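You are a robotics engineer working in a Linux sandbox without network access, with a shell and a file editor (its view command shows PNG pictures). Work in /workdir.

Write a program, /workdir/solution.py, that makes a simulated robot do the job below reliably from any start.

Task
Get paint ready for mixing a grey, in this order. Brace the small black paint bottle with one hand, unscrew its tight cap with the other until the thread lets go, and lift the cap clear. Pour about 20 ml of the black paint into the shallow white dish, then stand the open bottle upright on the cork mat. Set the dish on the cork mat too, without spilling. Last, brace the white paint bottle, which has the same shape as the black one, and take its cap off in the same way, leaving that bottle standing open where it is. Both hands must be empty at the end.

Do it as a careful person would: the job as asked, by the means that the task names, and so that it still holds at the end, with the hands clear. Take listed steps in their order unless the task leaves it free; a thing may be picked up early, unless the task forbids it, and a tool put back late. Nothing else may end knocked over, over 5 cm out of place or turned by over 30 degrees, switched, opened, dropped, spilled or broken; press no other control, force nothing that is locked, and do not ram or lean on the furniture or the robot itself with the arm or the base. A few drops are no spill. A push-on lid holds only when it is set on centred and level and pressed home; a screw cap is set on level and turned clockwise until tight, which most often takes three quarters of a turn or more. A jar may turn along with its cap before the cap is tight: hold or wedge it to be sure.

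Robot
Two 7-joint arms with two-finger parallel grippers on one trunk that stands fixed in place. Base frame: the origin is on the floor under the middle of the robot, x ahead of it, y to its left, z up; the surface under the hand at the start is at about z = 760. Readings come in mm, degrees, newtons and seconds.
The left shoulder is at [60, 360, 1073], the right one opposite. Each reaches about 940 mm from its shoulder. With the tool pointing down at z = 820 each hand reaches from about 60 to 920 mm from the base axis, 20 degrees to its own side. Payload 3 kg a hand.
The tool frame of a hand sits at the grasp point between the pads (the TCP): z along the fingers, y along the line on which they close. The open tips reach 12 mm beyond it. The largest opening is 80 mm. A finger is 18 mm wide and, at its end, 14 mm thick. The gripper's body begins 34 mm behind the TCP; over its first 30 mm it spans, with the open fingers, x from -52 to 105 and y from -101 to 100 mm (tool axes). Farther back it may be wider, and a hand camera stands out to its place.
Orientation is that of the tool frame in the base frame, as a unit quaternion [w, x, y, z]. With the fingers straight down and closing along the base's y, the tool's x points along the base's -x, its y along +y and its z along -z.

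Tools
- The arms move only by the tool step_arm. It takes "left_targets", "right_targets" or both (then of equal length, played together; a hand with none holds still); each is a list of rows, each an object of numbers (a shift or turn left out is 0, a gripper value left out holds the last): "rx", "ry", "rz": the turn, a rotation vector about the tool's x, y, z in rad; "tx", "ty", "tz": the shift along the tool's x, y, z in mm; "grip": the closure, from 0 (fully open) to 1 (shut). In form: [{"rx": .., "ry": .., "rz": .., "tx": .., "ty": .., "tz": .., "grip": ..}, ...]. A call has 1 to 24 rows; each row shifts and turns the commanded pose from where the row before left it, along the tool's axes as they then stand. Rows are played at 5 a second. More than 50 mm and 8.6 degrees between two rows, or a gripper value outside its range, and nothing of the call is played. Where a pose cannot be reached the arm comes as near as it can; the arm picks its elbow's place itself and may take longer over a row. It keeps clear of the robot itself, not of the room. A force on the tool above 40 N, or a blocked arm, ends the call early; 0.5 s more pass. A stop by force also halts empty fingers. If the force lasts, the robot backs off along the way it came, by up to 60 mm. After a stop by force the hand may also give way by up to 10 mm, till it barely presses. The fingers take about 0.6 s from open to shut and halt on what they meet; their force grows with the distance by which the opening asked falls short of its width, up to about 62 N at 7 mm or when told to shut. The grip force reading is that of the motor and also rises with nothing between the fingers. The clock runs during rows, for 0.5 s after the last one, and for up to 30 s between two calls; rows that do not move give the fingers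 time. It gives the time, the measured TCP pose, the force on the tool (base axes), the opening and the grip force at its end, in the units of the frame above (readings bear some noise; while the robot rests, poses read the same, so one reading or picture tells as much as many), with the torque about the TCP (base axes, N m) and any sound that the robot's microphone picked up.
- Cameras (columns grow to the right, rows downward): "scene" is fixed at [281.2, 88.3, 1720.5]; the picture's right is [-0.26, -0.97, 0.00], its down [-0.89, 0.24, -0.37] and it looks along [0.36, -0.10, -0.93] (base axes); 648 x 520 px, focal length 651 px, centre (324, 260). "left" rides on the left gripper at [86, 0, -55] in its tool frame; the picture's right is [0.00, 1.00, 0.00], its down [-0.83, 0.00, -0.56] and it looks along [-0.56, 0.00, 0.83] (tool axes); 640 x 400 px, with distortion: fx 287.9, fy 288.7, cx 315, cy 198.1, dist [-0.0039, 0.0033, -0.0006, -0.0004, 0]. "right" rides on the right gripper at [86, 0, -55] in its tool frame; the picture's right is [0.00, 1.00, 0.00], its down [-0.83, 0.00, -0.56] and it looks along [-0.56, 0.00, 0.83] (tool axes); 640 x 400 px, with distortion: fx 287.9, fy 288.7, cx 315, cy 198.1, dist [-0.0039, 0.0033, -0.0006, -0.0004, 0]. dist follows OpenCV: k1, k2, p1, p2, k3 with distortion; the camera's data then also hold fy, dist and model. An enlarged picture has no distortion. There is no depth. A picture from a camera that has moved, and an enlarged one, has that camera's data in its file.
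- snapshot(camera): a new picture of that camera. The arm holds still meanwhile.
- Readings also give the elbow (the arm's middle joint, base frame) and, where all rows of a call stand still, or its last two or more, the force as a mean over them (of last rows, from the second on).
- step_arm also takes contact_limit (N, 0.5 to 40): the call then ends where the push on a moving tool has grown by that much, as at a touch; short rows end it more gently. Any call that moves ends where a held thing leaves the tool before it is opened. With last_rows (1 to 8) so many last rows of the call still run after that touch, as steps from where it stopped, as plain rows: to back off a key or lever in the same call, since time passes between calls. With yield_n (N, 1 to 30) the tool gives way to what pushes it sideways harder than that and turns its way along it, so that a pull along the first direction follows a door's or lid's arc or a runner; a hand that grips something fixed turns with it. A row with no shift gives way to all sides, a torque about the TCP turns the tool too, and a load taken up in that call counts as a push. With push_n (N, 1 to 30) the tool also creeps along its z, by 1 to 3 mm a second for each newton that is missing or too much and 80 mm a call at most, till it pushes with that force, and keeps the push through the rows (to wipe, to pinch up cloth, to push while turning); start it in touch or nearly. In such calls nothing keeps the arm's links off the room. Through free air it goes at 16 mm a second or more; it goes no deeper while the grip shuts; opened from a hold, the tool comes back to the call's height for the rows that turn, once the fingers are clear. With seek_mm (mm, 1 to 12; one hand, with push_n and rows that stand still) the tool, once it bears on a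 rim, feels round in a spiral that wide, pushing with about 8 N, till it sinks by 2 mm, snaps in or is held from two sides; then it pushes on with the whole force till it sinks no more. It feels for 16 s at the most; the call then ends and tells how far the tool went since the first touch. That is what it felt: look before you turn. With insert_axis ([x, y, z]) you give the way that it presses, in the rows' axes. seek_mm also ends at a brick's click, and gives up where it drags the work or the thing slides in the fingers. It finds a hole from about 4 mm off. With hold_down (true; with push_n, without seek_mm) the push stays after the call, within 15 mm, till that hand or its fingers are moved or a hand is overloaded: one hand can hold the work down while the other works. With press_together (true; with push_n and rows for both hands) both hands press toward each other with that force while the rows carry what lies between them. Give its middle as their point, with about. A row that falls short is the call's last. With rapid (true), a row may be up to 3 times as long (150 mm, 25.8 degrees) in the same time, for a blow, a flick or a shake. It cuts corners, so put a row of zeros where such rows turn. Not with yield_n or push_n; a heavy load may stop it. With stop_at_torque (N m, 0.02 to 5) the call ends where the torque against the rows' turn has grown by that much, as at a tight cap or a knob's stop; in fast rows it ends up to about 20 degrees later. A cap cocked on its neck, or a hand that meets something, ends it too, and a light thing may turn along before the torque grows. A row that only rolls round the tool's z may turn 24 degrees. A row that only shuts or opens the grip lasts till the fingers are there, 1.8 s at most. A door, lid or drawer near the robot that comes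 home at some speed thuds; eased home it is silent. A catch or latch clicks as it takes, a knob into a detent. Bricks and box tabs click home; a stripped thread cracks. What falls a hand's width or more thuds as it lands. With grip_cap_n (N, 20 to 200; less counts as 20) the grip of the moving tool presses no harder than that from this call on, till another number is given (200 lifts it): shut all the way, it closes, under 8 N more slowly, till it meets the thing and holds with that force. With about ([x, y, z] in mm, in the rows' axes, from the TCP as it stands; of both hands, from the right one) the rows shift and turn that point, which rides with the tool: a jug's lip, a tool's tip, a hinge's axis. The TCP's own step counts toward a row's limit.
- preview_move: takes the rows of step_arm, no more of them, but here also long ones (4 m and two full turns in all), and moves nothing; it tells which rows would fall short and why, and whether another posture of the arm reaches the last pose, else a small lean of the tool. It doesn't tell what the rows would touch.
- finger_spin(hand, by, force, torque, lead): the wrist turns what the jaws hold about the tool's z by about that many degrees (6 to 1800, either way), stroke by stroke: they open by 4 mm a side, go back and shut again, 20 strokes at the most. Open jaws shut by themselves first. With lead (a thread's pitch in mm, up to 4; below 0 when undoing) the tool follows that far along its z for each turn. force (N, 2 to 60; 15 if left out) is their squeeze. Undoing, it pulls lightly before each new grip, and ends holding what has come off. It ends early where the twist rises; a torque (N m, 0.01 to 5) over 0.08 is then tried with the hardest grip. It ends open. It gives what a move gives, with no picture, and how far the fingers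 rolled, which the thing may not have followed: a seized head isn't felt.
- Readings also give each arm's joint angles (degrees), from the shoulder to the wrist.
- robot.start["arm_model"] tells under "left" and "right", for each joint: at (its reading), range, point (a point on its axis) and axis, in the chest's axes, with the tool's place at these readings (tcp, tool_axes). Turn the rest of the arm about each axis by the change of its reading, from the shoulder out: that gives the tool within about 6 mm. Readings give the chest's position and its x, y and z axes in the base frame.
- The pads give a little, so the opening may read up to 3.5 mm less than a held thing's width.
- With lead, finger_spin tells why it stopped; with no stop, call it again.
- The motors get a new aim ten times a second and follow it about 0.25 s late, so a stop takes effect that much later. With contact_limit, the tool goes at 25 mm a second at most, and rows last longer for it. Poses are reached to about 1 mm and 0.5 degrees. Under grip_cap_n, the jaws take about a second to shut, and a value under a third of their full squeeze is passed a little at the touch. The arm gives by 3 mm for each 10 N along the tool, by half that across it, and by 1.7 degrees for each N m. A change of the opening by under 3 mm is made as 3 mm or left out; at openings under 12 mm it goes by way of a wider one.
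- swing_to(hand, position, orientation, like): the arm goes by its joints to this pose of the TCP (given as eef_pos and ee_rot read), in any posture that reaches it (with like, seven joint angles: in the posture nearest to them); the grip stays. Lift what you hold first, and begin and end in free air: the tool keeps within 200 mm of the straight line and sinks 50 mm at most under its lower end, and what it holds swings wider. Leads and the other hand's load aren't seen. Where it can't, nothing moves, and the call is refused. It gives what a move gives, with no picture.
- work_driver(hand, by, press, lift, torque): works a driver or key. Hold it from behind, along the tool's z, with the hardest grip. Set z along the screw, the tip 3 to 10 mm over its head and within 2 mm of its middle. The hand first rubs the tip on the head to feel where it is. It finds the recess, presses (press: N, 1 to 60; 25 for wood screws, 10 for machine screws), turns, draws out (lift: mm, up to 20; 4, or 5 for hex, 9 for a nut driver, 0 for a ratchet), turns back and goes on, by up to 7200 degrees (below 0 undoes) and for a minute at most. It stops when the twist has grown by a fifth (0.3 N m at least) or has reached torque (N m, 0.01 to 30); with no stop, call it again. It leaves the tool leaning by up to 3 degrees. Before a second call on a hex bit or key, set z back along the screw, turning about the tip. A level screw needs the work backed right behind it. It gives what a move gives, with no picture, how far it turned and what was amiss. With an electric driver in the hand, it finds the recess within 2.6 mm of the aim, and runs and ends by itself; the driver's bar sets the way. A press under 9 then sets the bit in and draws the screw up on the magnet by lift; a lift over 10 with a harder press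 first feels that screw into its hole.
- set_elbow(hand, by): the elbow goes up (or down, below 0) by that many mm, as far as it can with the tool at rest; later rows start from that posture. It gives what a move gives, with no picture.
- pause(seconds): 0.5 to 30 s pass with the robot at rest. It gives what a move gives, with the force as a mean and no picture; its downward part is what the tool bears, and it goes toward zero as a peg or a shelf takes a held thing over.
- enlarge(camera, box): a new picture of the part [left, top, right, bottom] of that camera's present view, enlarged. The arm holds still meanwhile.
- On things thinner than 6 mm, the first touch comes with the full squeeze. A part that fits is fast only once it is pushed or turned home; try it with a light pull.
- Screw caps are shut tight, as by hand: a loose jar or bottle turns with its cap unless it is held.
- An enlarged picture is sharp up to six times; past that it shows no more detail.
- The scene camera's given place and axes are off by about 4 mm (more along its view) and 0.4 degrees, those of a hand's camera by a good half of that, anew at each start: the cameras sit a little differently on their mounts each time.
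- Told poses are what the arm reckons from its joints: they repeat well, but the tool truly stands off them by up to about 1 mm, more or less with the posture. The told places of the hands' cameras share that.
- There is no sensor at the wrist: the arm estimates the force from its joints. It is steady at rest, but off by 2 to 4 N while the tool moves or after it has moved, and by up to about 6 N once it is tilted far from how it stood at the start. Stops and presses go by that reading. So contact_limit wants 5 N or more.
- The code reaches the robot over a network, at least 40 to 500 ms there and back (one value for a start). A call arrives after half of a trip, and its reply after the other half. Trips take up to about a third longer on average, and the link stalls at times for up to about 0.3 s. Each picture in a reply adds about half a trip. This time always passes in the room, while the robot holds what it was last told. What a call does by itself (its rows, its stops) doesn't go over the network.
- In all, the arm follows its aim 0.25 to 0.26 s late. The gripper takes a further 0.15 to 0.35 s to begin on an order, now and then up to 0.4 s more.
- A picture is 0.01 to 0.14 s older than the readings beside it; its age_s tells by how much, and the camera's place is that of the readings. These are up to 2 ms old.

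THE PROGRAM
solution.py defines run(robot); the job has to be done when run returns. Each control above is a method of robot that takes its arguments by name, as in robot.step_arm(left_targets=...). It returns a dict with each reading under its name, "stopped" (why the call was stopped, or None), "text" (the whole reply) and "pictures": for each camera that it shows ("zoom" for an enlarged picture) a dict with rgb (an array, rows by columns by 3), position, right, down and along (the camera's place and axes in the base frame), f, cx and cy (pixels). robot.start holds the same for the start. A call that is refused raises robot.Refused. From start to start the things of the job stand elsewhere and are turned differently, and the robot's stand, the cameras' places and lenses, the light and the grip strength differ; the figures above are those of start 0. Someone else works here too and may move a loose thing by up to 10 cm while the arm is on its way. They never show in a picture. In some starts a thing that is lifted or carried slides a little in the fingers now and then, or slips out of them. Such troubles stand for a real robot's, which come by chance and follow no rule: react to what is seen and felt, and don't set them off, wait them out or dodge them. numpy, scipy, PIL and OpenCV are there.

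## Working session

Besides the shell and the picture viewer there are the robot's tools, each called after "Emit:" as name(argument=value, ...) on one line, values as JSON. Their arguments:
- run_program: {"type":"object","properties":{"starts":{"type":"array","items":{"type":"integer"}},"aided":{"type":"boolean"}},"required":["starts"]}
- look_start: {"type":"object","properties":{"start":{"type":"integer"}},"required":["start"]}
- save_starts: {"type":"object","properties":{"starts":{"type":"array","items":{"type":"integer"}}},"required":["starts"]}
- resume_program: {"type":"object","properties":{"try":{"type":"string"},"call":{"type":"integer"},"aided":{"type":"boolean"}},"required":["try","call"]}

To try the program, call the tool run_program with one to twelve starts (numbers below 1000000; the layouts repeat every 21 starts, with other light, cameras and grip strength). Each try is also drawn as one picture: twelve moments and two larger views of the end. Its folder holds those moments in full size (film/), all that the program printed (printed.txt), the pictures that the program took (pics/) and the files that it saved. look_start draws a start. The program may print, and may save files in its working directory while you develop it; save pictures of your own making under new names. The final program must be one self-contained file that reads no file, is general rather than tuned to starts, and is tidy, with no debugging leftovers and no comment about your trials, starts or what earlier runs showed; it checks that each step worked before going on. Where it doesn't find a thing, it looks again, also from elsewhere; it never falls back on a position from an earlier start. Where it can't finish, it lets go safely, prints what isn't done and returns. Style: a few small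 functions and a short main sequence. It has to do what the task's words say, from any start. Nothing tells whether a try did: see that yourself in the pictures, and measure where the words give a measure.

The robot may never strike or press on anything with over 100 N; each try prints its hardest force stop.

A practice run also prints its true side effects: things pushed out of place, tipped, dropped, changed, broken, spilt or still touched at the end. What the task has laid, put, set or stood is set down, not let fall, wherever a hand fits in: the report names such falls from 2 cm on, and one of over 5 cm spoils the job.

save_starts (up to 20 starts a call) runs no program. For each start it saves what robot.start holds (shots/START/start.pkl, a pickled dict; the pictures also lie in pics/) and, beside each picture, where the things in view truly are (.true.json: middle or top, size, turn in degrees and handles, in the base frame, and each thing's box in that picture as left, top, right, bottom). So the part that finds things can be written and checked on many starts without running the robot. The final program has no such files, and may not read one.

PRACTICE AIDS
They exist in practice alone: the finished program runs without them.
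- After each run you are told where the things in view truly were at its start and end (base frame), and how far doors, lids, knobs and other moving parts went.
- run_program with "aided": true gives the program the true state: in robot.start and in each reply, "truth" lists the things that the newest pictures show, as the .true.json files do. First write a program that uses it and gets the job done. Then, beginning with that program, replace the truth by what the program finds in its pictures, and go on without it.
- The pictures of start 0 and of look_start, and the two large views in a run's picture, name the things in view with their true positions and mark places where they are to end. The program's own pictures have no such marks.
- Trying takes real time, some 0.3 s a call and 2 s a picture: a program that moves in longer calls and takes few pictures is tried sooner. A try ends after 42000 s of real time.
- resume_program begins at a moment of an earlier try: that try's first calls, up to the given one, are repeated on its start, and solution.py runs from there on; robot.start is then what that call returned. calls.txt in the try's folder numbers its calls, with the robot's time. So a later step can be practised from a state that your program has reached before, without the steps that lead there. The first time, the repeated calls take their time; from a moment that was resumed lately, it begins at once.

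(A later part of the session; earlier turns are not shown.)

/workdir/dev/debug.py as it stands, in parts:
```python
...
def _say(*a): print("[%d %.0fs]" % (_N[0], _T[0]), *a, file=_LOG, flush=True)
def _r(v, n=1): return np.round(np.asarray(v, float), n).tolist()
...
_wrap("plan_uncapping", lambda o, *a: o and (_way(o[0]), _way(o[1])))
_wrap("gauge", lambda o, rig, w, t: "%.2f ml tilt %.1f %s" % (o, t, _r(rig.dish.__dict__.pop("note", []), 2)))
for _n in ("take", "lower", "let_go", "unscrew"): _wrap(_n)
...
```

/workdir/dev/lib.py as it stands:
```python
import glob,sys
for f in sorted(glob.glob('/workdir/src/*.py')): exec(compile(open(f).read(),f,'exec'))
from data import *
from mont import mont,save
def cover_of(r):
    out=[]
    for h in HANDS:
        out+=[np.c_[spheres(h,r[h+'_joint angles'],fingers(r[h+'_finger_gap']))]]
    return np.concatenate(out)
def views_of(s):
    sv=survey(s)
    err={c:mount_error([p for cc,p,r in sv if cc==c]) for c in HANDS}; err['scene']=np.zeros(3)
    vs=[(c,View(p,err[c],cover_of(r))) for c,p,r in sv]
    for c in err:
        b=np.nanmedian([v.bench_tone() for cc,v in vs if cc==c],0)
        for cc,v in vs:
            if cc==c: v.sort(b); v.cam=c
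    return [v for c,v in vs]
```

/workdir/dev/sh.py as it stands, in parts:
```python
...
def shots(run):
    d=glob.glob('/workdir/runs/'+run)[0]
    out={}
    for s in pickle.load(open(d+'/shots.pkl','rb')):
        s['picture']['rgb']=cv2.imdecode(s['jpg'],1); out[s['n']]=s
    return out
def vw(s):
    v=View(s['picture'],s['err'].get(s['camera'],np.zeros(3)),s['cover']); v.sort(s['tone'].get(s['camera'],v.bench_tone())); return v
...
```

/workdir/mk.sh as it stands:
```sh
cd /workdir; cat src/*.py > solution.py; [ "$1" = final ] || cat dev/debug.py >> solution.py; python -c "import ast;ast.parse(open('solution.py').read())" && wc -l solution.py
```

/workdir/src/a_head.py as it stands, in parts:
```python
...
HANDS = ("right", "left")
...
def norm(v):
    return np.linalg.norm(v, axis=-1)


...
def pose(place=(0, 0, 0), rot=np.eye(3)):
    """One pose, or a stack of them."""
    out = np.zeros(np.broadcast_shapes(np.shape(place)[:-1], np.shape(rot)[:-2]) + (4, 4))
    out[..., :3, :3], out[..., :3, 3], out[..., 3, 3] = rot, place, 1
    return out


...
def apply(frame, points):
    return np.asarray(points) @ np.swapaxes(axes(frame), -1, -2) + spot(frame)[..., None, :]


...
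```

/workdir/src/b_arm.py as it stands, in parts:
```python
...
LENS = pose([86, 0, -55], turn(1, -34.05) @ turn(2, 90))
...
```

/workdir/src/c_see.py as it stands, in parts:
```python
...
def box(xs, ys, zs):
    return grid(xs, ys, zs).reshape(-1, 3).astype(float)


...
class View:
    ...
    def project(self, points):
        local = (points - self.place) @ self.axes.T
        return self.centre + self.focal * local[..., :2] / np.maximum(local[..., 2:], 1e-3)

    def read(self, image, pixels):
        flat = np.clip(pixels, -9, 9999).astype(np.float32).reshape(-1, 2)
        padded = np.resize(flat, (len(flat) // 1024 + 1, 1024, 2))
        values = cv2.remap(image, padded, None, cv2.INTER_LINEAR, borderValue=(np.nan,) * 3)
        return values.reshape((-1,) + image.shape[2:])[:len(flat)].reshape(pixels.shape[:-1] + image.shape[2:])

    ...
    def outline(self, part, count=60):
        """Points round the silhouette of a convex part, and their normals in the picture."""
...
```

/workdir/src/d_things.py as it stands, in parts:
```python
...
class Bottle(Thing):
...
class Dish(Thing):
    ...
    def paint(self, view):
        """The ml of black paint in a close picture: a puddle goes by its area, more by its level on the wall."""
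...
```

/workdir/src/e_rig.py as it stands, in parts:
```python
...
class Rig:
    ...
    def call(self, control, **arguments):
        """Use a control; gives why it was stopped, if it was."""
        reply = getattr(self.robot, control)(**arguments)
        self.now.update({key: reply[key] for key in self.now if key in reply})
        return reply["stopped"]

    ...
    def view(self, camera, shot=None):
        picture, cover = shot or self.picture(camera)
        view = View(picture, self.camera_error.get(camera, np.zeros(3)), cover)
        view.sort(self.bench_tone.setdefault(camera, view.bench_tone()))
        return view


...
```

View /workdir/runs/012_start1/film.png

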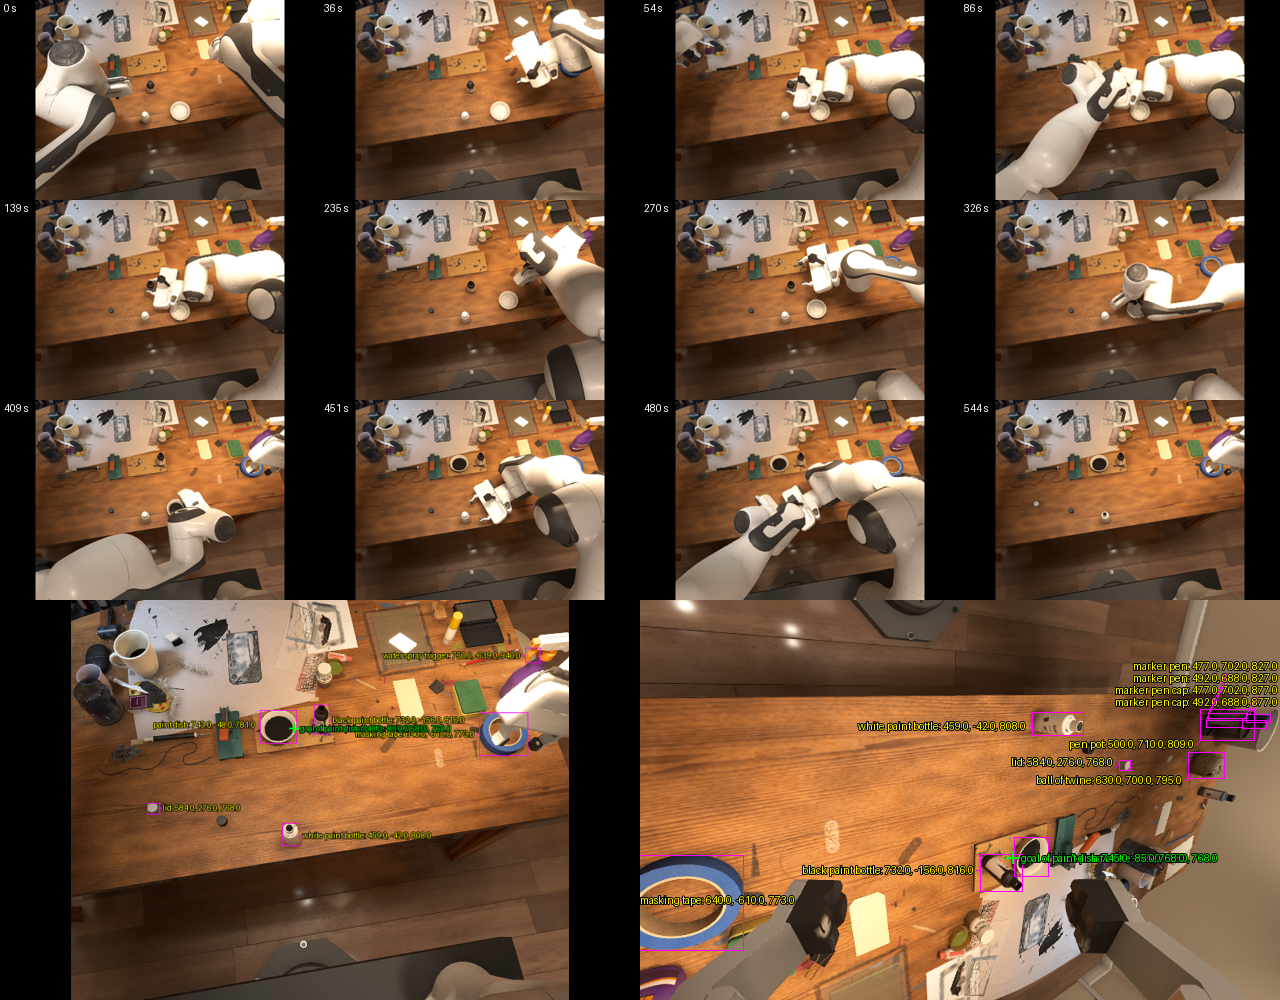

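```bash
cd /workdir; sed -i 's/^TILTS = .*/TILTS = (0, 20, 40, 60, 75, 90, 105)/' src/f_plan.py; cat >> dev/debug.py <<'E'
_g = gauge
def gauge(rig, way, tilt, wait=2.5):
    o = _g(rig, way, tilt, wait)
    if o > 5 and tilt < rig.black.poured_at - 10:
        for k in range(3):
            rig.call("pause", seconds=2); o2 = rig.dish.paint(rig.view(way.hand))
            _say("extra", "%.2f" % o2, _r(rig.dish.__dict__.pop("note", []), 2))
    return o
E
bash mk.sh
```

```text
1262 solution.py
```

Emit:
run_program(starts=[6,7,8,9,10,11])

```text
start 6: the program ran to its end; ended at 127 s after 81 calls; force stops 0; side effects: paint black is still touched; picture: runs/013_start6/film.png
truly, at the start (base frame, mm): black paint bottle middle [699.0, 405.0, 808.0], turned -90.0 degrees; paint dish middle [511.0, -106.0, 773.0], turned -17.0 degrees; cork piercing mat top [795.0, -35.0, 768.0], turned 90.0 degrees; white paint bottle middle [620.0, -176.0, 808.0], turned -133.0 degrees; lid middle [620.0, -176.0, 852.0], turned -133.0 degrees; lid middle [699.0, 405.0, 852.0], turned -90.0 degrees; punch lever middle [793.0, 130.0, 826.0], turned to -0.0 degrees (shut 0.0, open 24.0); black lacing cord middle [760.0, 296.0, 761.0]; awl middle [817.0, 258.0, 767.0], turned -93.0 degrees; water spray trigger middle [800.0, -589.0, 940.0], turned to -0.0 degrees (shut 0.0, open 20.0); blank tag middle [835.0, -350.0, 761.0], turned 90.0 degrees; lever punch middle [802.0, 130.0, 782.0], turned 90.0 degrees; lid middle [921.0, -136.0, 818.0], turned -120.0 degrees; mask cut-out middle [795.0, 395.0, 761.0], turned -180.0 degrees; cork piercing mat middle [795.0, -35.0, 764.0], turned 90.0 degrees; medium jar middle [921.0, -136.0, 790.0], turned -120.0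 degrees
truly, at the end (base frame, mm): black paint bottle middle [554.0, -30.0, 810.0], turned 180.0 degrees; paint dish middle [511.0, -106.0, 773.0], turned -17.0 degrees; cork piercing mat top [795.0, -35.0, 768.0], turned 90.0 degrees; white paint bottle middle [620.0, -176.0, 808.0], turned -133.0 degrees; lid middle [620.0, -176.0, 852.0], turned -133.0 degrees; lid middle [546.0, 182.0, 768.0], turned 165.0 degrees; cork piercing mat middle [795.0, -35.0, 764.0], turned 90.0 degrees; punch lever middle [793.0, 130.0, 826.0], turned to -0.0 degrees (shut 0.0, open 24.0); lever punch middle [802.0, 130.0, 782.0], turned 90.0 degrees; lid middle [921.0, -136.0, 818.0], turned -120.0 degrees; medium jar middle [921.0, -136.0, 790.0], turned -120.0 degrees; black lacing cord middle [760.0, 296.0, 761.0]; awl middle [817.0, 258.0, 767.0], turned -93.0 degrees; brick stencil middle [963.0, -108.0, 760.0], its own corners [[1016.0, -160.0, 760.0], [1037.0, -110.0, 760.0], [910.0, -56.0, 760.0], [889.0, -106.0, 760.0]], 100% lying open; masking tape middle [690.0, -560.0, 773.0], turned 90.0 degrees; blank tag middle [835.0, -350.0, 761.0], turned 90.0 degrees
truly, parts that move: punch lever turns from 0 (shut) to 24 (open) degrees: -0 at the start, -0 to -0 on the way, -0 at the end; water spray trigger turns from 0 (shut) to 20 (open) degrees: -0 at the start, -0 to -0 on the way, -0 at the end; binder clip handle turns from 0 (shut) to 32 (open) degrees: -0 at the start, -0 to -0 on the way, -0 at the end; punch pin slides from 0 (shut) to 6 (open) mm: -0 at the start, -0 to -0 on the way, -0 at the end
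 run
    todo[0][1](rig)
    ~~~~~~~~~~^^^^^
  File "solution.py", line 1155, in pour
    amount = gauge(rig, way, max(bottle.poured_at - 20, 45), wait=0.5)
  File "solution.py", line 1257, in gauge
    o = _g(rig, way, tilt, wait)
  File "solution.py", line 1233, in g
    _say(name, *[getattr(x, "name", None) or getattr(x, "__name__", "") for x in a[1:]], show(out, *a) if show else "", "cpu %.1f" % (_tm.process_time() - t))
                                                                                         ~~~~^^^^^^^^^
TypeError: <lambda>() takes 4 positional arguments but 5 were given

calls 81 time 126.5

start 7: the program ran to its end; ended at 122 s after 78 calls; force stops 0; side effects: paint black is still touched; picture: runs/013_start7/film.png
truly, at the start (base frame, mm): black paint bottle middle [429.0, 310.0, 808.0], turned -144.0 degrees; paint dish middle [467.0, -35.0, 773.0], turned 139.0 degrees; cork piercing mat top [745.0, -85.0, 768.0], turned 90.0 degrees; white paint bottle middle [456.0, -262.0, 808.0], turned -71.0 degrees; lid middle [456.0, -262.0, 852.0], turned -71.0 degrees; lid middle [429.0, 310.0, 852.0], turned -144.0 degrees; punch lever middle [743.0, 80.0, 826.0], turned to -0.0 degrees (shut 0.0, open 24.0); black lacing cord middle [710.0, 245.0, 761.0]; awl middle [768.0, 208.0, 767.0], turned -93.0 degrees; mask cut-out middle [745.0, 345.0, 761.0], turned -180.0 degrees; lever punch middle [752.0, 80.0, 782.0], turned 90.0 degrees; cork piercing mat middle [745.0, -85.0, 764.0], turned 90.0 degrees
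truly, at the end (base frame, mm): black paint bottle middle [518.0, 32.0, 827.0], turned -161.0 degrees; paint dish middle [467.0, -35.0, 773.0], turned 139.0 degrees; cork piercing mat top [745.0, -85.0, 768.0], turned 90.0 degrees; white paint bottle middle [456.0, -262.0, 808.0], turned -71.0 degrees; lid middle [464.0, 227.0, 768.0], turned -167.0 degrees; punch lever middle [743.0, 80.0, 826.0], turned to -0.0 degrees (shut 0.0, open 24.0); lever punch middle [752.0, 80.0, 782.0], turned 90.0 degrees; cork piercing mat middle [745.0, -85.0, 764.0], turned 90.0 degrees; black lacing cord middle [710.0, 245.0, 761.0]; lid middle [456.0, -262.0, 852.0], turned -71.0 degrees; awl middle [768.0, 208.0, 767.0], turned -93.0 degrees; water spray trigger middle [750.0, -639.0, 940.0], turned to -0.0 degrees (shut 0.0, open 20.0); mask cut-out middle [745.0, 345.0, 761.0], turned -180.0 degrees; lid middle [871.0, -187.0, 818.0], turned -120.0 degrees; medium jar middle [871.0, -187.0, 790.0], turned -120.0 degrees; masking tape middle [640.0, -610.0, 773.0], turned 90.0 degrees
truly, parts that move: punch lever turns from 0 (shut) to 24 (open) degrees: -0 at the start, -0 to -0 on the way, -0 at the end; water spray trigger turns from 0 (shut) to 20 (open) degrees: -0 at the start, -0 to -0 on the way, -0 at the end; binder clip handle turns from 0 (shut) to 32 (open) degrees: -0 at the start, -0 to -0 on the way, -0 at the end
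 run
    todo[0][1](rig)
    ~~~~~~~~~~^^^^^
  File "solution.py", line 1155, in pour
    amount = gauge(rig, way, max(bottle.poured_at - 20, 45), wait=0.5)
  File "solution.py", line 1257, in gauge
    o = _g(rig, way, tilt, wait)
  File "solution.py", line 1233, in g
    _say(name, *[getattr(x, "name", None) or getattr(x, "__name__", "") for x in a[1:]], show(out, *a) if show else "", "cpu %.1f" % (_tm.process_time() - t))
                                                                                         ~~~~^^^^^^^^^
TypeError: <lambda>() takes 4 positional arguments but 5 were given

calls 78 time 121.6

start 8: the program ran to its end; ended at 157 s after 81 calls; force stops 0; side effects: paint black is still touched; picture: runs/013_start8/film.png
truly, at the start (base frame, mm): black paint bottle middle [620.0, 168.0, 808.0], turned 107.0 degrees; paint dish middle [554.0, 23.0, 773.0], turned 140.0 degrees; cork piercing mat top [795.0, -35.0, 768.0], turned 90.0 degrees; white paint bottle middle [699.0, -297.0, 808.0], turned 89.0 degrees; lid middle [620.0, 168.0, 852.0], turned 107.0 degrees; lid middle [699.0, -297.0, 852.0], turned 89.0 degrees; punch lever middle [793.0, 130.0, 826.0], turned to -0.0 degrees (shut 0.0, open 24.0); black lacing cord middle [760.0, 295.0, 761.0]; lever punch middle [802.0, 130.0, 782.0], turned 90.0 degrees; awl middle [818.0, 258.0, 767.0], turned -93.0 degrees; mask cut-out middle [795.0, 395.0, 761.0], turned -180.0 degrees; cork piercing mat middle [795.0, -35.0, 764.0], turned 90.0 degrees
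truly, at the end (base frame, mm): black paint bottle middle [567.0, 108.0, 826.0], turned 79.0 degrees; paint dish middle [554.0, 23.0, 773.0], turned 140.0 degrees; cork piercing mat top [795.0, -35.0, 768.0], turned 90.0 degrees; white paint bottle middle [699.0, -297.0, 808.0], turned 89.0 degrees; punch lever middle [793.0, 130.0, 826.0], turned to -0.0 degrees (shut 0.0, open 24.0); lever punch middle [802.0, 130.0, 782.0], turned 90.0 degrees; black lacing cord middle [760.0, 295.0, 761.0]; cork piercing mat middle [795.0, -35.0, 764.0], turned 90.0 degrees; lid middle [555.0, -164.0, 768.0], turned 52.0 degrees; awl middle [818.0, 258.0, 767.0], turned -93.0 degrees; mask cut-out middle [795.0, 395.0, 761.0], turned -180.0 degrees; lid middle [699.0, -297.0, 852.0], turned 89.0 degrees; long eyelash yarn middle [943.0, 279.0, 761.0]; masking tape middle [690.0, -560.0, 773.0], turned 90.0 degrees; lid middle [921.0, -137.0, 818.0], turned -120.0 degrees; medium jar middle [921.0, -137.0, 790.0], turned -120.0 degrees
truly, parts that move: punch lever turns from 0 (shut) to 24 (open) degrees: -0 at the start, -0 to -0 on the way, -0 at the end; water spray trigger turns from 0 (shut) to 20 (open) degrees: -0 at the start, -0 to -0 on the way, -0 at the end; binder clip handle turns from 0 (shut) to 32 (open) degrees: -0 at the start, -0 to -0 on the way, -0 at the end; punch pin slides from 0 (shut) to 6 (open) mm: -0 at the start, -0 to -0 on the way, -0 at the end
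 run
    todo[0][1](rig)
    ~~~~~~~~~~^^^^^
  File "solution.py", line 1155, in pour
    amount = gauge(rig, way, max(bottle.poured_at - 20, 45), wait=0.5)
  File "solution.py", line 1257, in gauge
    o = _g(rig, way, tilt, wait)
  File "solution.py", line 1233, in g
    _say(name, *[getattr(x, "name", None) or getattr(x, "__name__", "") for x in a[1:]], show(out, *a) if show else "", "cpu %.1f" % (_tm.process_time() - t))
                                                                                         ~~~~^^^^^^^^^
TypeError: <lambda>() takes 4 positional arguments but 5 were given

calls 81 time 156.4

start 9: the program ran to its end; ended at 145 s after 69 calls; force stops 0; side effects: paint black is still touched; picture: runs/013_start9/film.png
truly, at the start (base frame, mm): black paint bottle middle [504.0, 248.0, 808.0], turned -84.0 degrees; paint dish middle [506.0, -113.0, 773.0], turned 21.0 degrees; cork piercing mat top [795.0, -135.0, 768.0], turned 90.0 degrees; white paint bottle middle [720.0, -289.0, 808.0], turned 39.0 degrees; lid middle [504.0, 248.0, 852.0], turned -84.0 degrees; lid middle [720.0, -289.0, 852.0], turned 39.0 degrees; cork piercing mat middle [795.0, -135.0, 764.0], turned 90.0 degrees; lid middle [921.0, -237.0, 818.0], turned -120.0 degrees; black lacing cord middle [760.0, 195.0, 761.0]; punch lever middle [793.0, 30.0, 826.0], turned to -0.0 degrees (shut 0.0, open 24.0); medium jar middle [921.0, -237.0, 790.0], turned -120.0 degrees; mask cut-out middle [795.0, 295.0, 761.0], turned -180.0 degrees; blank tag middle [835.0, -450.0, 761.0], turned 90.0 degrees; awl middle [818.0, 158.0, 767.0], turned -93.0 degrees; shallow paint pot middle [957.0, -269.0, 768.0], turned 90.0 degrees; lever punch middle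 [802.0, 30.0, 782.0], turned 90.0 degrees
truly, at the end (base frame, mm): black paint bottle middle [448.0, -50.0, 827.0], turned -131.0 degrees; paint dish middle [506.0, -113.0, 773.0], turned 21.0 degrees; cork piercing mat top [795.0, -135.0, 768.0], turned 90.0 degrees; white paint bottle middle [720.0, -289.0, 808.0], turned 39.0 degrees; punch lever middle [793.0, 30.0, 826.0], turned to -0.0 degrees (shut 0.0, open 24.0); lid middle [720.0, -289.0, 852.0], turned 39.0 degrees; cork piercing mat middle [795.0, -135.0, 764.0], turned 90.0 degrees; marker pen middle [542.0, 638.0, 827.0], turned 90.0 degrees; lid middle [592.0, 291.0, 768.0], turned -130.0 degrees; lever punch middle [802.0, 30.0, 782.0], turned 90.0 degrees; pen pot middle [550.0, 660.0, 809.0], turned 90.0 degrees; black lacing cord middle [760.0, 195.0, 761.0]; awl middle [818.0, 158.0, 767.0], turned -93.0 degrees; ball of twine middle [680.0, 650.0, 795.0], turned 90.0 degrees
truly, parts that move: punch lever turns from 0 (shut) to 24 (open) degrees: -0 at the start, -0 to -0 on the way, -0 at the end; binder clip handle turns from 0 (shut) to 32 (open) degrees: -0 at the start, -0 to -0 on the way, -0 at the end; punch pin slides from 0 (shut) to 6 (open) mm: -0 at the start, -0 to -0 on the way, -0 at the end
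 run
    todo[0][1](rig)
    ~~~~~~~~~~^^^^^
  File "solution.py", line 1155, in pour
    amount = gauge(rig, way, max(bottle.poured_at - 20, 45), wait=0.5)
  File "solution.py", line 1257, in gauge
    o = _g(rig, way, tilt, wait)
  File "solution.py", line 1233, in g
    _say(name, *[getattr(x, "name", None) or getattr(x, "__name__", "") for x in a[1:]], show(out, *a) if show else "", "cpu %.1f" % (_tm.process_time() - t))
                                                                                         ~~~~^^^^^^^^^
TypeError: <lambda>() takes 4 positional arguments but 5 were given

calls 69 time 144.7

start 10: the program ran to its end; ended at 121 s after 73 calls; force stops 0; side effects: paint black is still touched; picture: runs/013_start10/film.png
truly, at the start (base frame, mm): black paint bottle middle [600.0, -24.0, 808.0], turned -178.0 degrees; paint dish middle [454.0, 27.0, 773.0], turned 49.0 degrees; cork piercing mat top [695.0, -35.0, 768.0], turned 90.0 degrees; white paint bottle middle [577.0, -242.0, 808.0], turned 120.0 degrees; punch lever middle [693.0, 130.0, 826.0], turned to -0.0 degrees (shut 0.0, open 24.0); lid middle [577.0, -242.0, 852.0], turned 120.0 degrees; awl middle [718.0, 258.0, 767.0], turned -93.0 degrees; black lacing cord middle [660.0, 295.0, 761.0]; lever punch middle [702.0, 130.0, 782.0], turned 90.0 degrees; lid middle [600.0, -24.0, 852.0], turned -178.0 degrees; mask cut-out middle [695.0, 395.0, 761.0], turned -180.0 degrees; long eyelash yarn middle [843.0, 279.0, 761.0]; cord offcut middle [865.0, 256.0, 761.0]; plastic card middle [836.0, 351.0, 767.0], turned 90.0 degrees; paint palette middle [850.0, 326.0, 765.0], turned 90.0 degrees; water spray trigger middle [700.0, -589.0, 940.0], turned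 to -0.0 degrees (shut 0.0, open 20.0)
truly, at the end (base frame, mm): black paint bottle middle [405.0, -45.0, 826.0], turned -140.0 degrees; paint dish middle [454.0, 27.0, 773.0], turned 49.0 degrees; cork piercing mat top [695.0, -35.0, 768.0], turned 90.0 degrees; white paint bottle middle [577.0, -242.0, 808.0], turned 120.0 degrees; lid middle [543.0, -74.0, 768.0], turned 159.0 degrees; lid middle [577.0, -242.0, 852.0], turned 120.0 degrees; cork piercing mat middle [695.0, -35.0, 764.0], turned 90.0 degrees; punch lever middle [693.0, 130.0, 826.0], turned to -0.0 degrees (shut 0.0, open 24.0); lever punch middle [702.0, 130.0, 782.0], turned 90.0 degrees; masking tape middle [590.0, -560.0, 773.0], turned 90.0 degrees; water spray middle [700.0, -620.0, 873.0], turned -90.0 degrees; sponge middle [700.0, -500.0, 776.0]; lid middle [821.0, -137.0, 818.0], turned -120.0 degrees; medium jar middle [821.0, -137.0, 790.0], turned -120.0 degrees; black lacing cord middle [660.0, 295.0, 761.0]; binder clip handle middle [758.0, -437.0, 775.0], turned to -0.0 degrees (shut 0.0, open 32.0)
truly, parts that move: punch lever turns from 0 (shut) to 24 (open) degrees: -0 at the start, -0 to -0 on the way, -0 at the end; water spray trigger turns from 0 (shut) to 20 (open) degrees: -0 at the start, -0 to -0 on the way, -0 at the end; binder clip handle turns from 0 (shut) to 32 (open) degrees: -0 at the start, -0 to -0 on the way, -0 at the end; punch pin slides from 0 (shut) to 6 (open) mm: -0 at the start, -0 to -0 on the way, -0 at the end
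 run
    todo[0][1](rig)
    ~~~~~~~~~~^^^^^
  File "solution.py", line 1155, in pour
    amount = gauge(rig, way, max(bottle.poured_at - 20, 45), wait=0.5)
  File "solution.py", line 1257, in gauge
    o = _g(rig, way, tilt, wait)
  File "solution.py", line 1233, in g
    _say(name, *[getattr(x, "name", None) or getattr(x, "__name__", "") for x in a[1:]], show(out, *a) if show else "", "cpu %.1f" % (_tm.process_time() - t))
                                                                                         ~~~~^^^^^^^^^
TypeError: <lambda>() takes 4 positional arguments but 5 were given

calls 73 time 120.7

start 11: the program ran to its end; ended at 163 s after 90 calls; force stops 0; side effects: paint black is still touched; picture: runs/013_start11/film.png
truly, at the start (base frame, mm): black paint bottle middle [546.0, 103.0, 808.0], turned 103.0 degrees; paint dish middle [400.0, 146.0, 773.0], turned 87.0 degrees; cork piercing mat top [695.0, -35.0, 768.0], turned 90.0 degrees; white paint bottle middle [383.0, -62.0, 808.0], turned 80.0 degrees; lid middle [546.0, 103.0, 852.0], turned 103.0 degrees; punch lever middle [693.0, 130.0, 826.0], turned to -0.0 degrees (shut 0.0, open 24.0); lid middle [383.0, -62.0, 852.0], turned 80.0 degrees; black lacing cord middle [660.0, 296.0, 761.0]; awl middle [717.0, 258.0, 767.0], turned -93.0 degrees; lever punch middle [702.0, 130.0, 782.0], turned 90.0 degrees; lid middle [821.0, -136.0, 818.0], turned -120.0 degrees; mask cut-out middle [695.0, 395.0, 761.0], turned -180.0 degrees; cork piercing mat middle [695.0, -35.0, 764.0], turned 90.0 degrees; medium jar middle [821.0, -136.0, 790.0], turned -120.0 degrees; blank tag middle [735.0, -350.0, 761.0], turned 90.0 degrees; shallow paint pot middle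 [857.0, -169.0, 768.0], turned 90.0 degrees
truly, at the end (base frame, mm): black paint bottle middle [462.0, 86.0, 826.0], turned 122.0 degrees; paint dish middle [400.0, 146.0, 773.0], turned 87.0 degrees; cork piercing mat top [695.0, -35.0, 768.0], turned 90.0 degrees; white paint bottle middle [383.0, -62.0, 808.0], turned 80.0 degrees; lid middle [383.0, -62.0, 852.0], turned 80.0 degrees; lid middle [566.0, 266.0, 768.0], turned 58.0 degrees; punch lever middle [693.0, 130.0, 826.0], turned to -0.0 degrees (shut 0.0, open 24.0); lever punch middle [702.0, 130.0, 782.0], turned 90.0 degrees; cork piercing mat middle [695.0, -35.0, 764.0], turned 90.0 degrees; black lacing cord middle [660.0, 296.0, 761.0]; awl middle [717.0, 258.0, 767.0], turned -93.0 degrees; mask cut-out middle [695.0, 395.0, 761.0], turned -180.0 degrees; lid middle [821.0, -136.0, 818.0], turned -120.0 degrees; medium jar middle [821.0, -136.0, 790.0], turned -120.0 degrees; marker pen middle [442.0, 738.0, 827.0], turned 90.0 degrees; long eyelash yarn middle [843.0, 280.0, 761.0]
truly, parts that move: punch lever turns from 0 (shut) to 24 (open) degrees: -0 at the start, -0 to -0 on the way, -0 at the end; binder clip handle turns from 0 (shut) to 32 (open) degrees: -0 at the start, -0 to -0 on the way, -0 at the end; water spray trigger turns from 0 (shut) to 20 (open) degrees: -0 at the start, -0 to -0 on the way, -0 at the end; punch pin slides from 0 (shut) to 6 (open) mm: -0 at the start, -0 to -0 on the way, -0 at the end
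 run
    todo[0][1](rig)
    ~~~~~~~~~~^^^^^
  File "solution.py", line 1155, in pour
    amount = gauge(rig, way, max(bottle.poured_at - 20, 45), wait=0.5)
  File "solution.py", line 1257, in gauge
    o = _g(rig, way, tilt, wait)
  File "solution.py", line 1233, in g
    _say(name, *[getattr(x, "name", None) or getattr(x, "__name__", "") for x in a[1:]], show(out, *a) if show else "", "cpu %.1f" % (_tm.process_time() - t))
                                                                                         ~~~~^^^^^^^^^
TypeError: <lambda>() takes 4 positional arguments but 5 were given

calls 90 time 162.5
```

```bash
cd /workdir; sed -i 's/lambda o, rig, w, t:/lambda o, rig, w, t, *a:/' dev/debug.py; bash mk.sh; cut -c1-200 runs/013_start6/log.txt | grep -v swing_to | sed -n '5,70p' | grep -v "step_arm . 3 \|step_arm . 12 \|step_arm . 8 " | head -40; cd dev; python sh.py 013_start6 "range(26,90)" l
```

```text
1262 solution.py
[17 19s] plan_uncapping black bottle ('left pitch 8 cost 1801 [[697.0, 404.0, 760.0, -30.0], [697.0, 404.0, 778.0, -30.0], [697.0, 366.0, 778.0, -54.0], [605.0, 291.0, 778.0, -108.0], [605.0, 291.0, 7
[23 31s] look  black bottle {'bl': [697.7, 404.4, 760.0], 'wh': [619.2, -175.9, 760.0], 'di': [510.4, -106.4, 760.0], 'co': [793.6, -35.9, 760.0]} cpu 0.1
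[27 34s] look  black bottle {'bl': [696.6, 405.0, 760.0], 'wh': [619.2, -175.9, 760.0], 'di': [510.4, -106.4, 760.0], 'co': [793.6, -35.9, 760.0]} cpu 0.1
[28 36s]    step_arm l 5   [697.1, 404.9, 812.6] F [0.3, -0.7, -0.3] gap 79.9 q [-34.0, 43.0, 20.0, 118.0, 125.0, 59.0, 8.0]  
[31 36s] look {'bl': [696.6, 405.0, 760.0], 'wh': [619.2, -175.9, 760.0], 'di': [510.4, -106.4, 760.0], 'co': [793.6, -35.9, 760.0]} cpu 0.1
[32 38s] take black bottle   cpu 0.3
[33 42s]    step_arm l 17   [605.1, 291.8, 830.8] F [3.1, -2.2, -1.3] gap 33.8 q [-24.0, 52.0, 14.0, 96.0, 52.0, 93.0, 33.0]  
[34 43s]    step_arm l 13 {'contact_limit': 6}  [604.8, 291.1, 831.0] F [2.8, -2.3, -1.3] gap 33.8 q [-24.0, 52.0, 14.0, 96.0, 52.0, 93.0, 33.0] stopped in row 3 (left hand): the force on the tool cha
[34 43s] lower   cpu 0.0
[38 50s]    step_arm r 6   [584.0, 283.4, 897.0] F [-0.4, 0.4, 1.4] gap 38.2 q [28.0, 61.0, 40.0, 68.0, -69.0, 46.0, -115.0]  
[39 52s]    step_arm r 5   [603.6, 292.0, 859.6] F [-2.0, 0.0, 3.2] gap 38.2 q [31.0, 68.0, 38.0, 59.0, -68.0, 45.0, -118.0]  
[62 96s]    step_arm r 10 {'contact_limit': 9}  [603.3, 289.4, 875.8] F [0.2, -1.0, 0.3] gap 22.7 q [16.0, 78.0, 61.0, 60.0, -55.0, 43.0, -198.0]  
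[63 98s]    step_arm r 6   [576.1, 203.7, 897.4] F [1.0, 0.3, 1.0] gap 22.7 q [6.0, 55.0, 49.0, 92.0, -68.0, 28.0, -145.0]  
[63 98s] unscrew cap    cpu 0.1
[63 98s] plan cap to_side (510, 'right pitch 60 cost 331 [[577.0, 206.0, 884.0, 52.0], [577.0, 206.0, 884.0, 52.0], [562.0, 194.0, 831.0, 52.0], [546.0, 183.0, 778.0, 52.0], [546.0, 183.0, 760.0, 52.0
[63 98s] take cap   cpu 0.0
[65 104s]    step_arm r 13 {'contact_limit': 6}  [545.0, 181.8, 775.2] F [0.0, -0.6, 1.9] gap 22.7 q [13.0, 60.0, 36.0, 93.0, -83.0, 17.0, -129.0] stopped in row 11 (right hand): the force on the tool
[65 104s] lower   cpu 0.0
[66 106s] let_go   cpu 0.0
[69 112s] plan black bottle to_pour (7, 'left pitch 8 cost 1577 [[605.0, 291.0, 778.0, -108.0], [605.0, 291.0, 778.0, -108.0], [579.0, 131.0, 778.0, -111.0], [553.0, -30.0, 778.0, -119.0], [553.0, -30
[69 112s] take black bottle   cpu 0.0
[70 118s]    step_arm l 20   [553.4, -29.8, 831.8] F [3.2, -2.3, -2.8] gap 33.8 q [-2.0, 55.0, 27.0, 96.0, 61.0, 74.0, 37.0]  
[73 118s] look {'bl': [696.6, 405.0, 760.0], 'wh': [619.2, -175.9, 760.0], 'di': [510.4, -106.4, 760.0], 'co': [793.6, -35.9, 760.0]} cpu 0.1
[74 121s]    step_arm l 10   [541.1, -64.7, 827.8] F [1.9, -2.1, -1.2] gap 33.8 q [18.0, 41.0, 17.0, 102.0, 42.0, 51.0, 54.0]  
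[77 121s] look  dish {'bl': [696.6, 405.0, 760.0], 'wh': [619.2, -175.9, 760.0], 'di': [510.5, -106.9, 760.0], 'co': [793.6, -35.9, 760.0]} cpu 0.1
[78 122s]    step_arm l 2   [542.0, -65.9, 826.5] F [1.6, -2.6, -1.2] gap 33.8 q [21.0, 40.0, 15.0, 102.0, 38.0, 49.0, 57.0]  
[81 126s] Traceback (most recent call last):
  File "solution.py", line 1249, in run
    try: _run(robot)
         ~~~~^^^^^^^
  File "solution.py", line 1193, in run
    todo[0][1](rig)
    ~~~~~~~~~~^^^^^
  File "solution.py", line 1155, in pour
    amount = gauge(rig, way, max(bottle.poured_at - 20, 45), wait=0.5)
  File "solution.py", line 1257, in gauge
```

View /tmp/m.png

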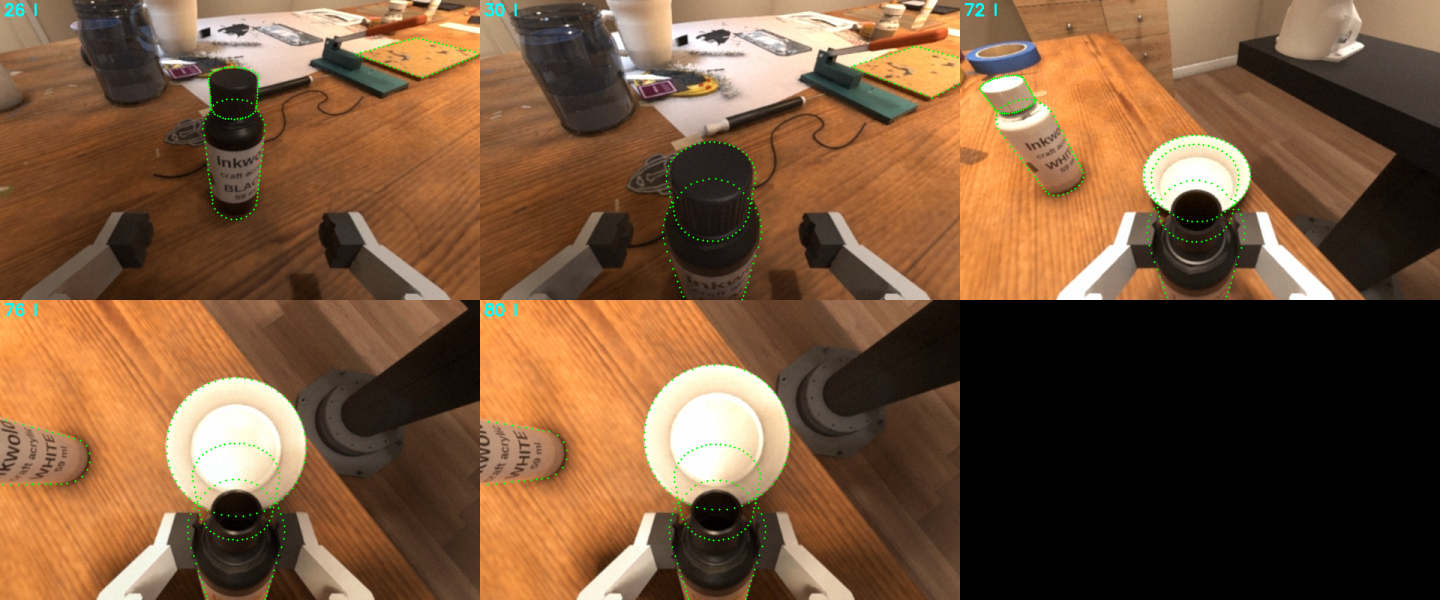

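```bash
cd /workdir/dev; cat > t7.py <<'E'
from sh import *
import time
def seat(self, view, frame):
    def contrast(frame):
        total = 0
        for part in self.parts:
            points, normals = view.outline(apply(frame, part))
            outer, inner = (view.read(view.tone, view.project(points) + side * normals) for side in (2, -2))
            total += np.nansum(np.sqrt(norm(outer - inner)))
        return total
    tried = box(range(-5, 6), 0, range(-34, 5))
    sc=np.array([contrast(frame @ pose(shift)) for shift in tried]); k=sc.argmax()
    far=np.abs(tried[:,2]-tried[k,2])>6
    return tried[k],sc[k],sc[far].max()
for run in sys.argv[1:]:
  for d in sorted(glob.glob('/workdir/runs/'+run)):
    S=shots(d.split('/')[-1]); out=[]
    for n,s in S.items():
        h=s['camera']
        if h in HANDS and s['held'][h] and 'bottle' in s['held'][h]:
            b=Bottle('b'); b.parts=b.open_parts
            s['cover']=np.zeros((0,4)); v=vw(s)
            tool=pose(s['picture']['position'],np.array([s['picture'][k] for k in('right','down','along')]).T)@np.linalg.inv(LENS)
            t=time.time(); sh,a,b2=seat(b,v,tool@np.linalg.inv(s['grip'][h])); out.append('%d:%d,%d(%.2f)'%(n,sh[0],sh[2],b2/a))
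    print(d.split('/')[-1],' '.join(out[:3]+out[3::3]),'%.2f'%(time.time()-t))
E
OMP_NUM_THREADS=1 python t7.py '012*' '013*'
```

```text
012_start0 64:2,-2(0.78) 68:3,-3(0.70) 73:2,-2(0.70) 76:2,-2(0.70) 85:2,-2(0.73) 94:2,-2(0.74) 103:-1,1(0.95) 112:2,-2(0.82) 0.11
012_start1 114:5,-7(0.98) 118:1,-1(0.90) 123:1,-1(0.92) 126:1,-1(0.92) 135:1,-1(0.95) 144:1,-1(0.93) 153:1,-1(0.86) 162:1,0(0.91) 171:1,0(0.89) 0.12
012_start2 92:1,-1(0.69) 96:0,0(0.74) 101:0,0(0.72) 104:0,0(0.72) 113:2,-2(0.69) 122:0,0(0.74) 131:1,0(0.86) 140:1,0(0.76) 0.12
012_start3 82:2,-2(0.78) 86:2,-2(0.83) 90:2,-2(0.85) 93:2,-2(0.83) 102:2,-2(0.81) 111:2,-2(0.79) 120:2,-2(0.81) 129:2,-2(0.86) 139:2,-2(0.88) 0.11
012_start4 61:2,-2(0.77) 65:1,-1(0.73) 69:0,0(0.74) 72:0,0(0.76) 81:0,0(0.75) 90:1,-1(0.77) 99:-1,2(0.91) 108:1,-1(0.86) 0.13
012_start5 62:3,-1(0.82) 66:3,-1(0.68) 70:3,-1(0.65) 73:3,-1(0.66) 82:3,-1(0.71) 91:4,-2(0.77) 100:4,-2(0.87) 109:4,-2(0.85) 0.12
013_start10 64:2,-2(0.77) 68:1,-1(0.67) 72:1,-1(0.66) 0.12
013_start11 80:5,-8(1.00) 84:2,-3(0.87) 89:2,-3(0.87) 0.13
013_start6 72:-3,-15(0.87) 76:-3,-15(0.98) 80:-1,-16(0.96) 0.13
013_start7 69:4,-2(0.80) 73:3,-1(0.79) 77:3,-2(0.73) 0.13
013_start8 72:4,-2(0.76) 76:4,-1(0.74) 80:3,0(0.77) 0.13
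013_start9 59:3,-2(0.75) 63:2,-1(0.71) 68:3,-2(0.70) 0.12
```

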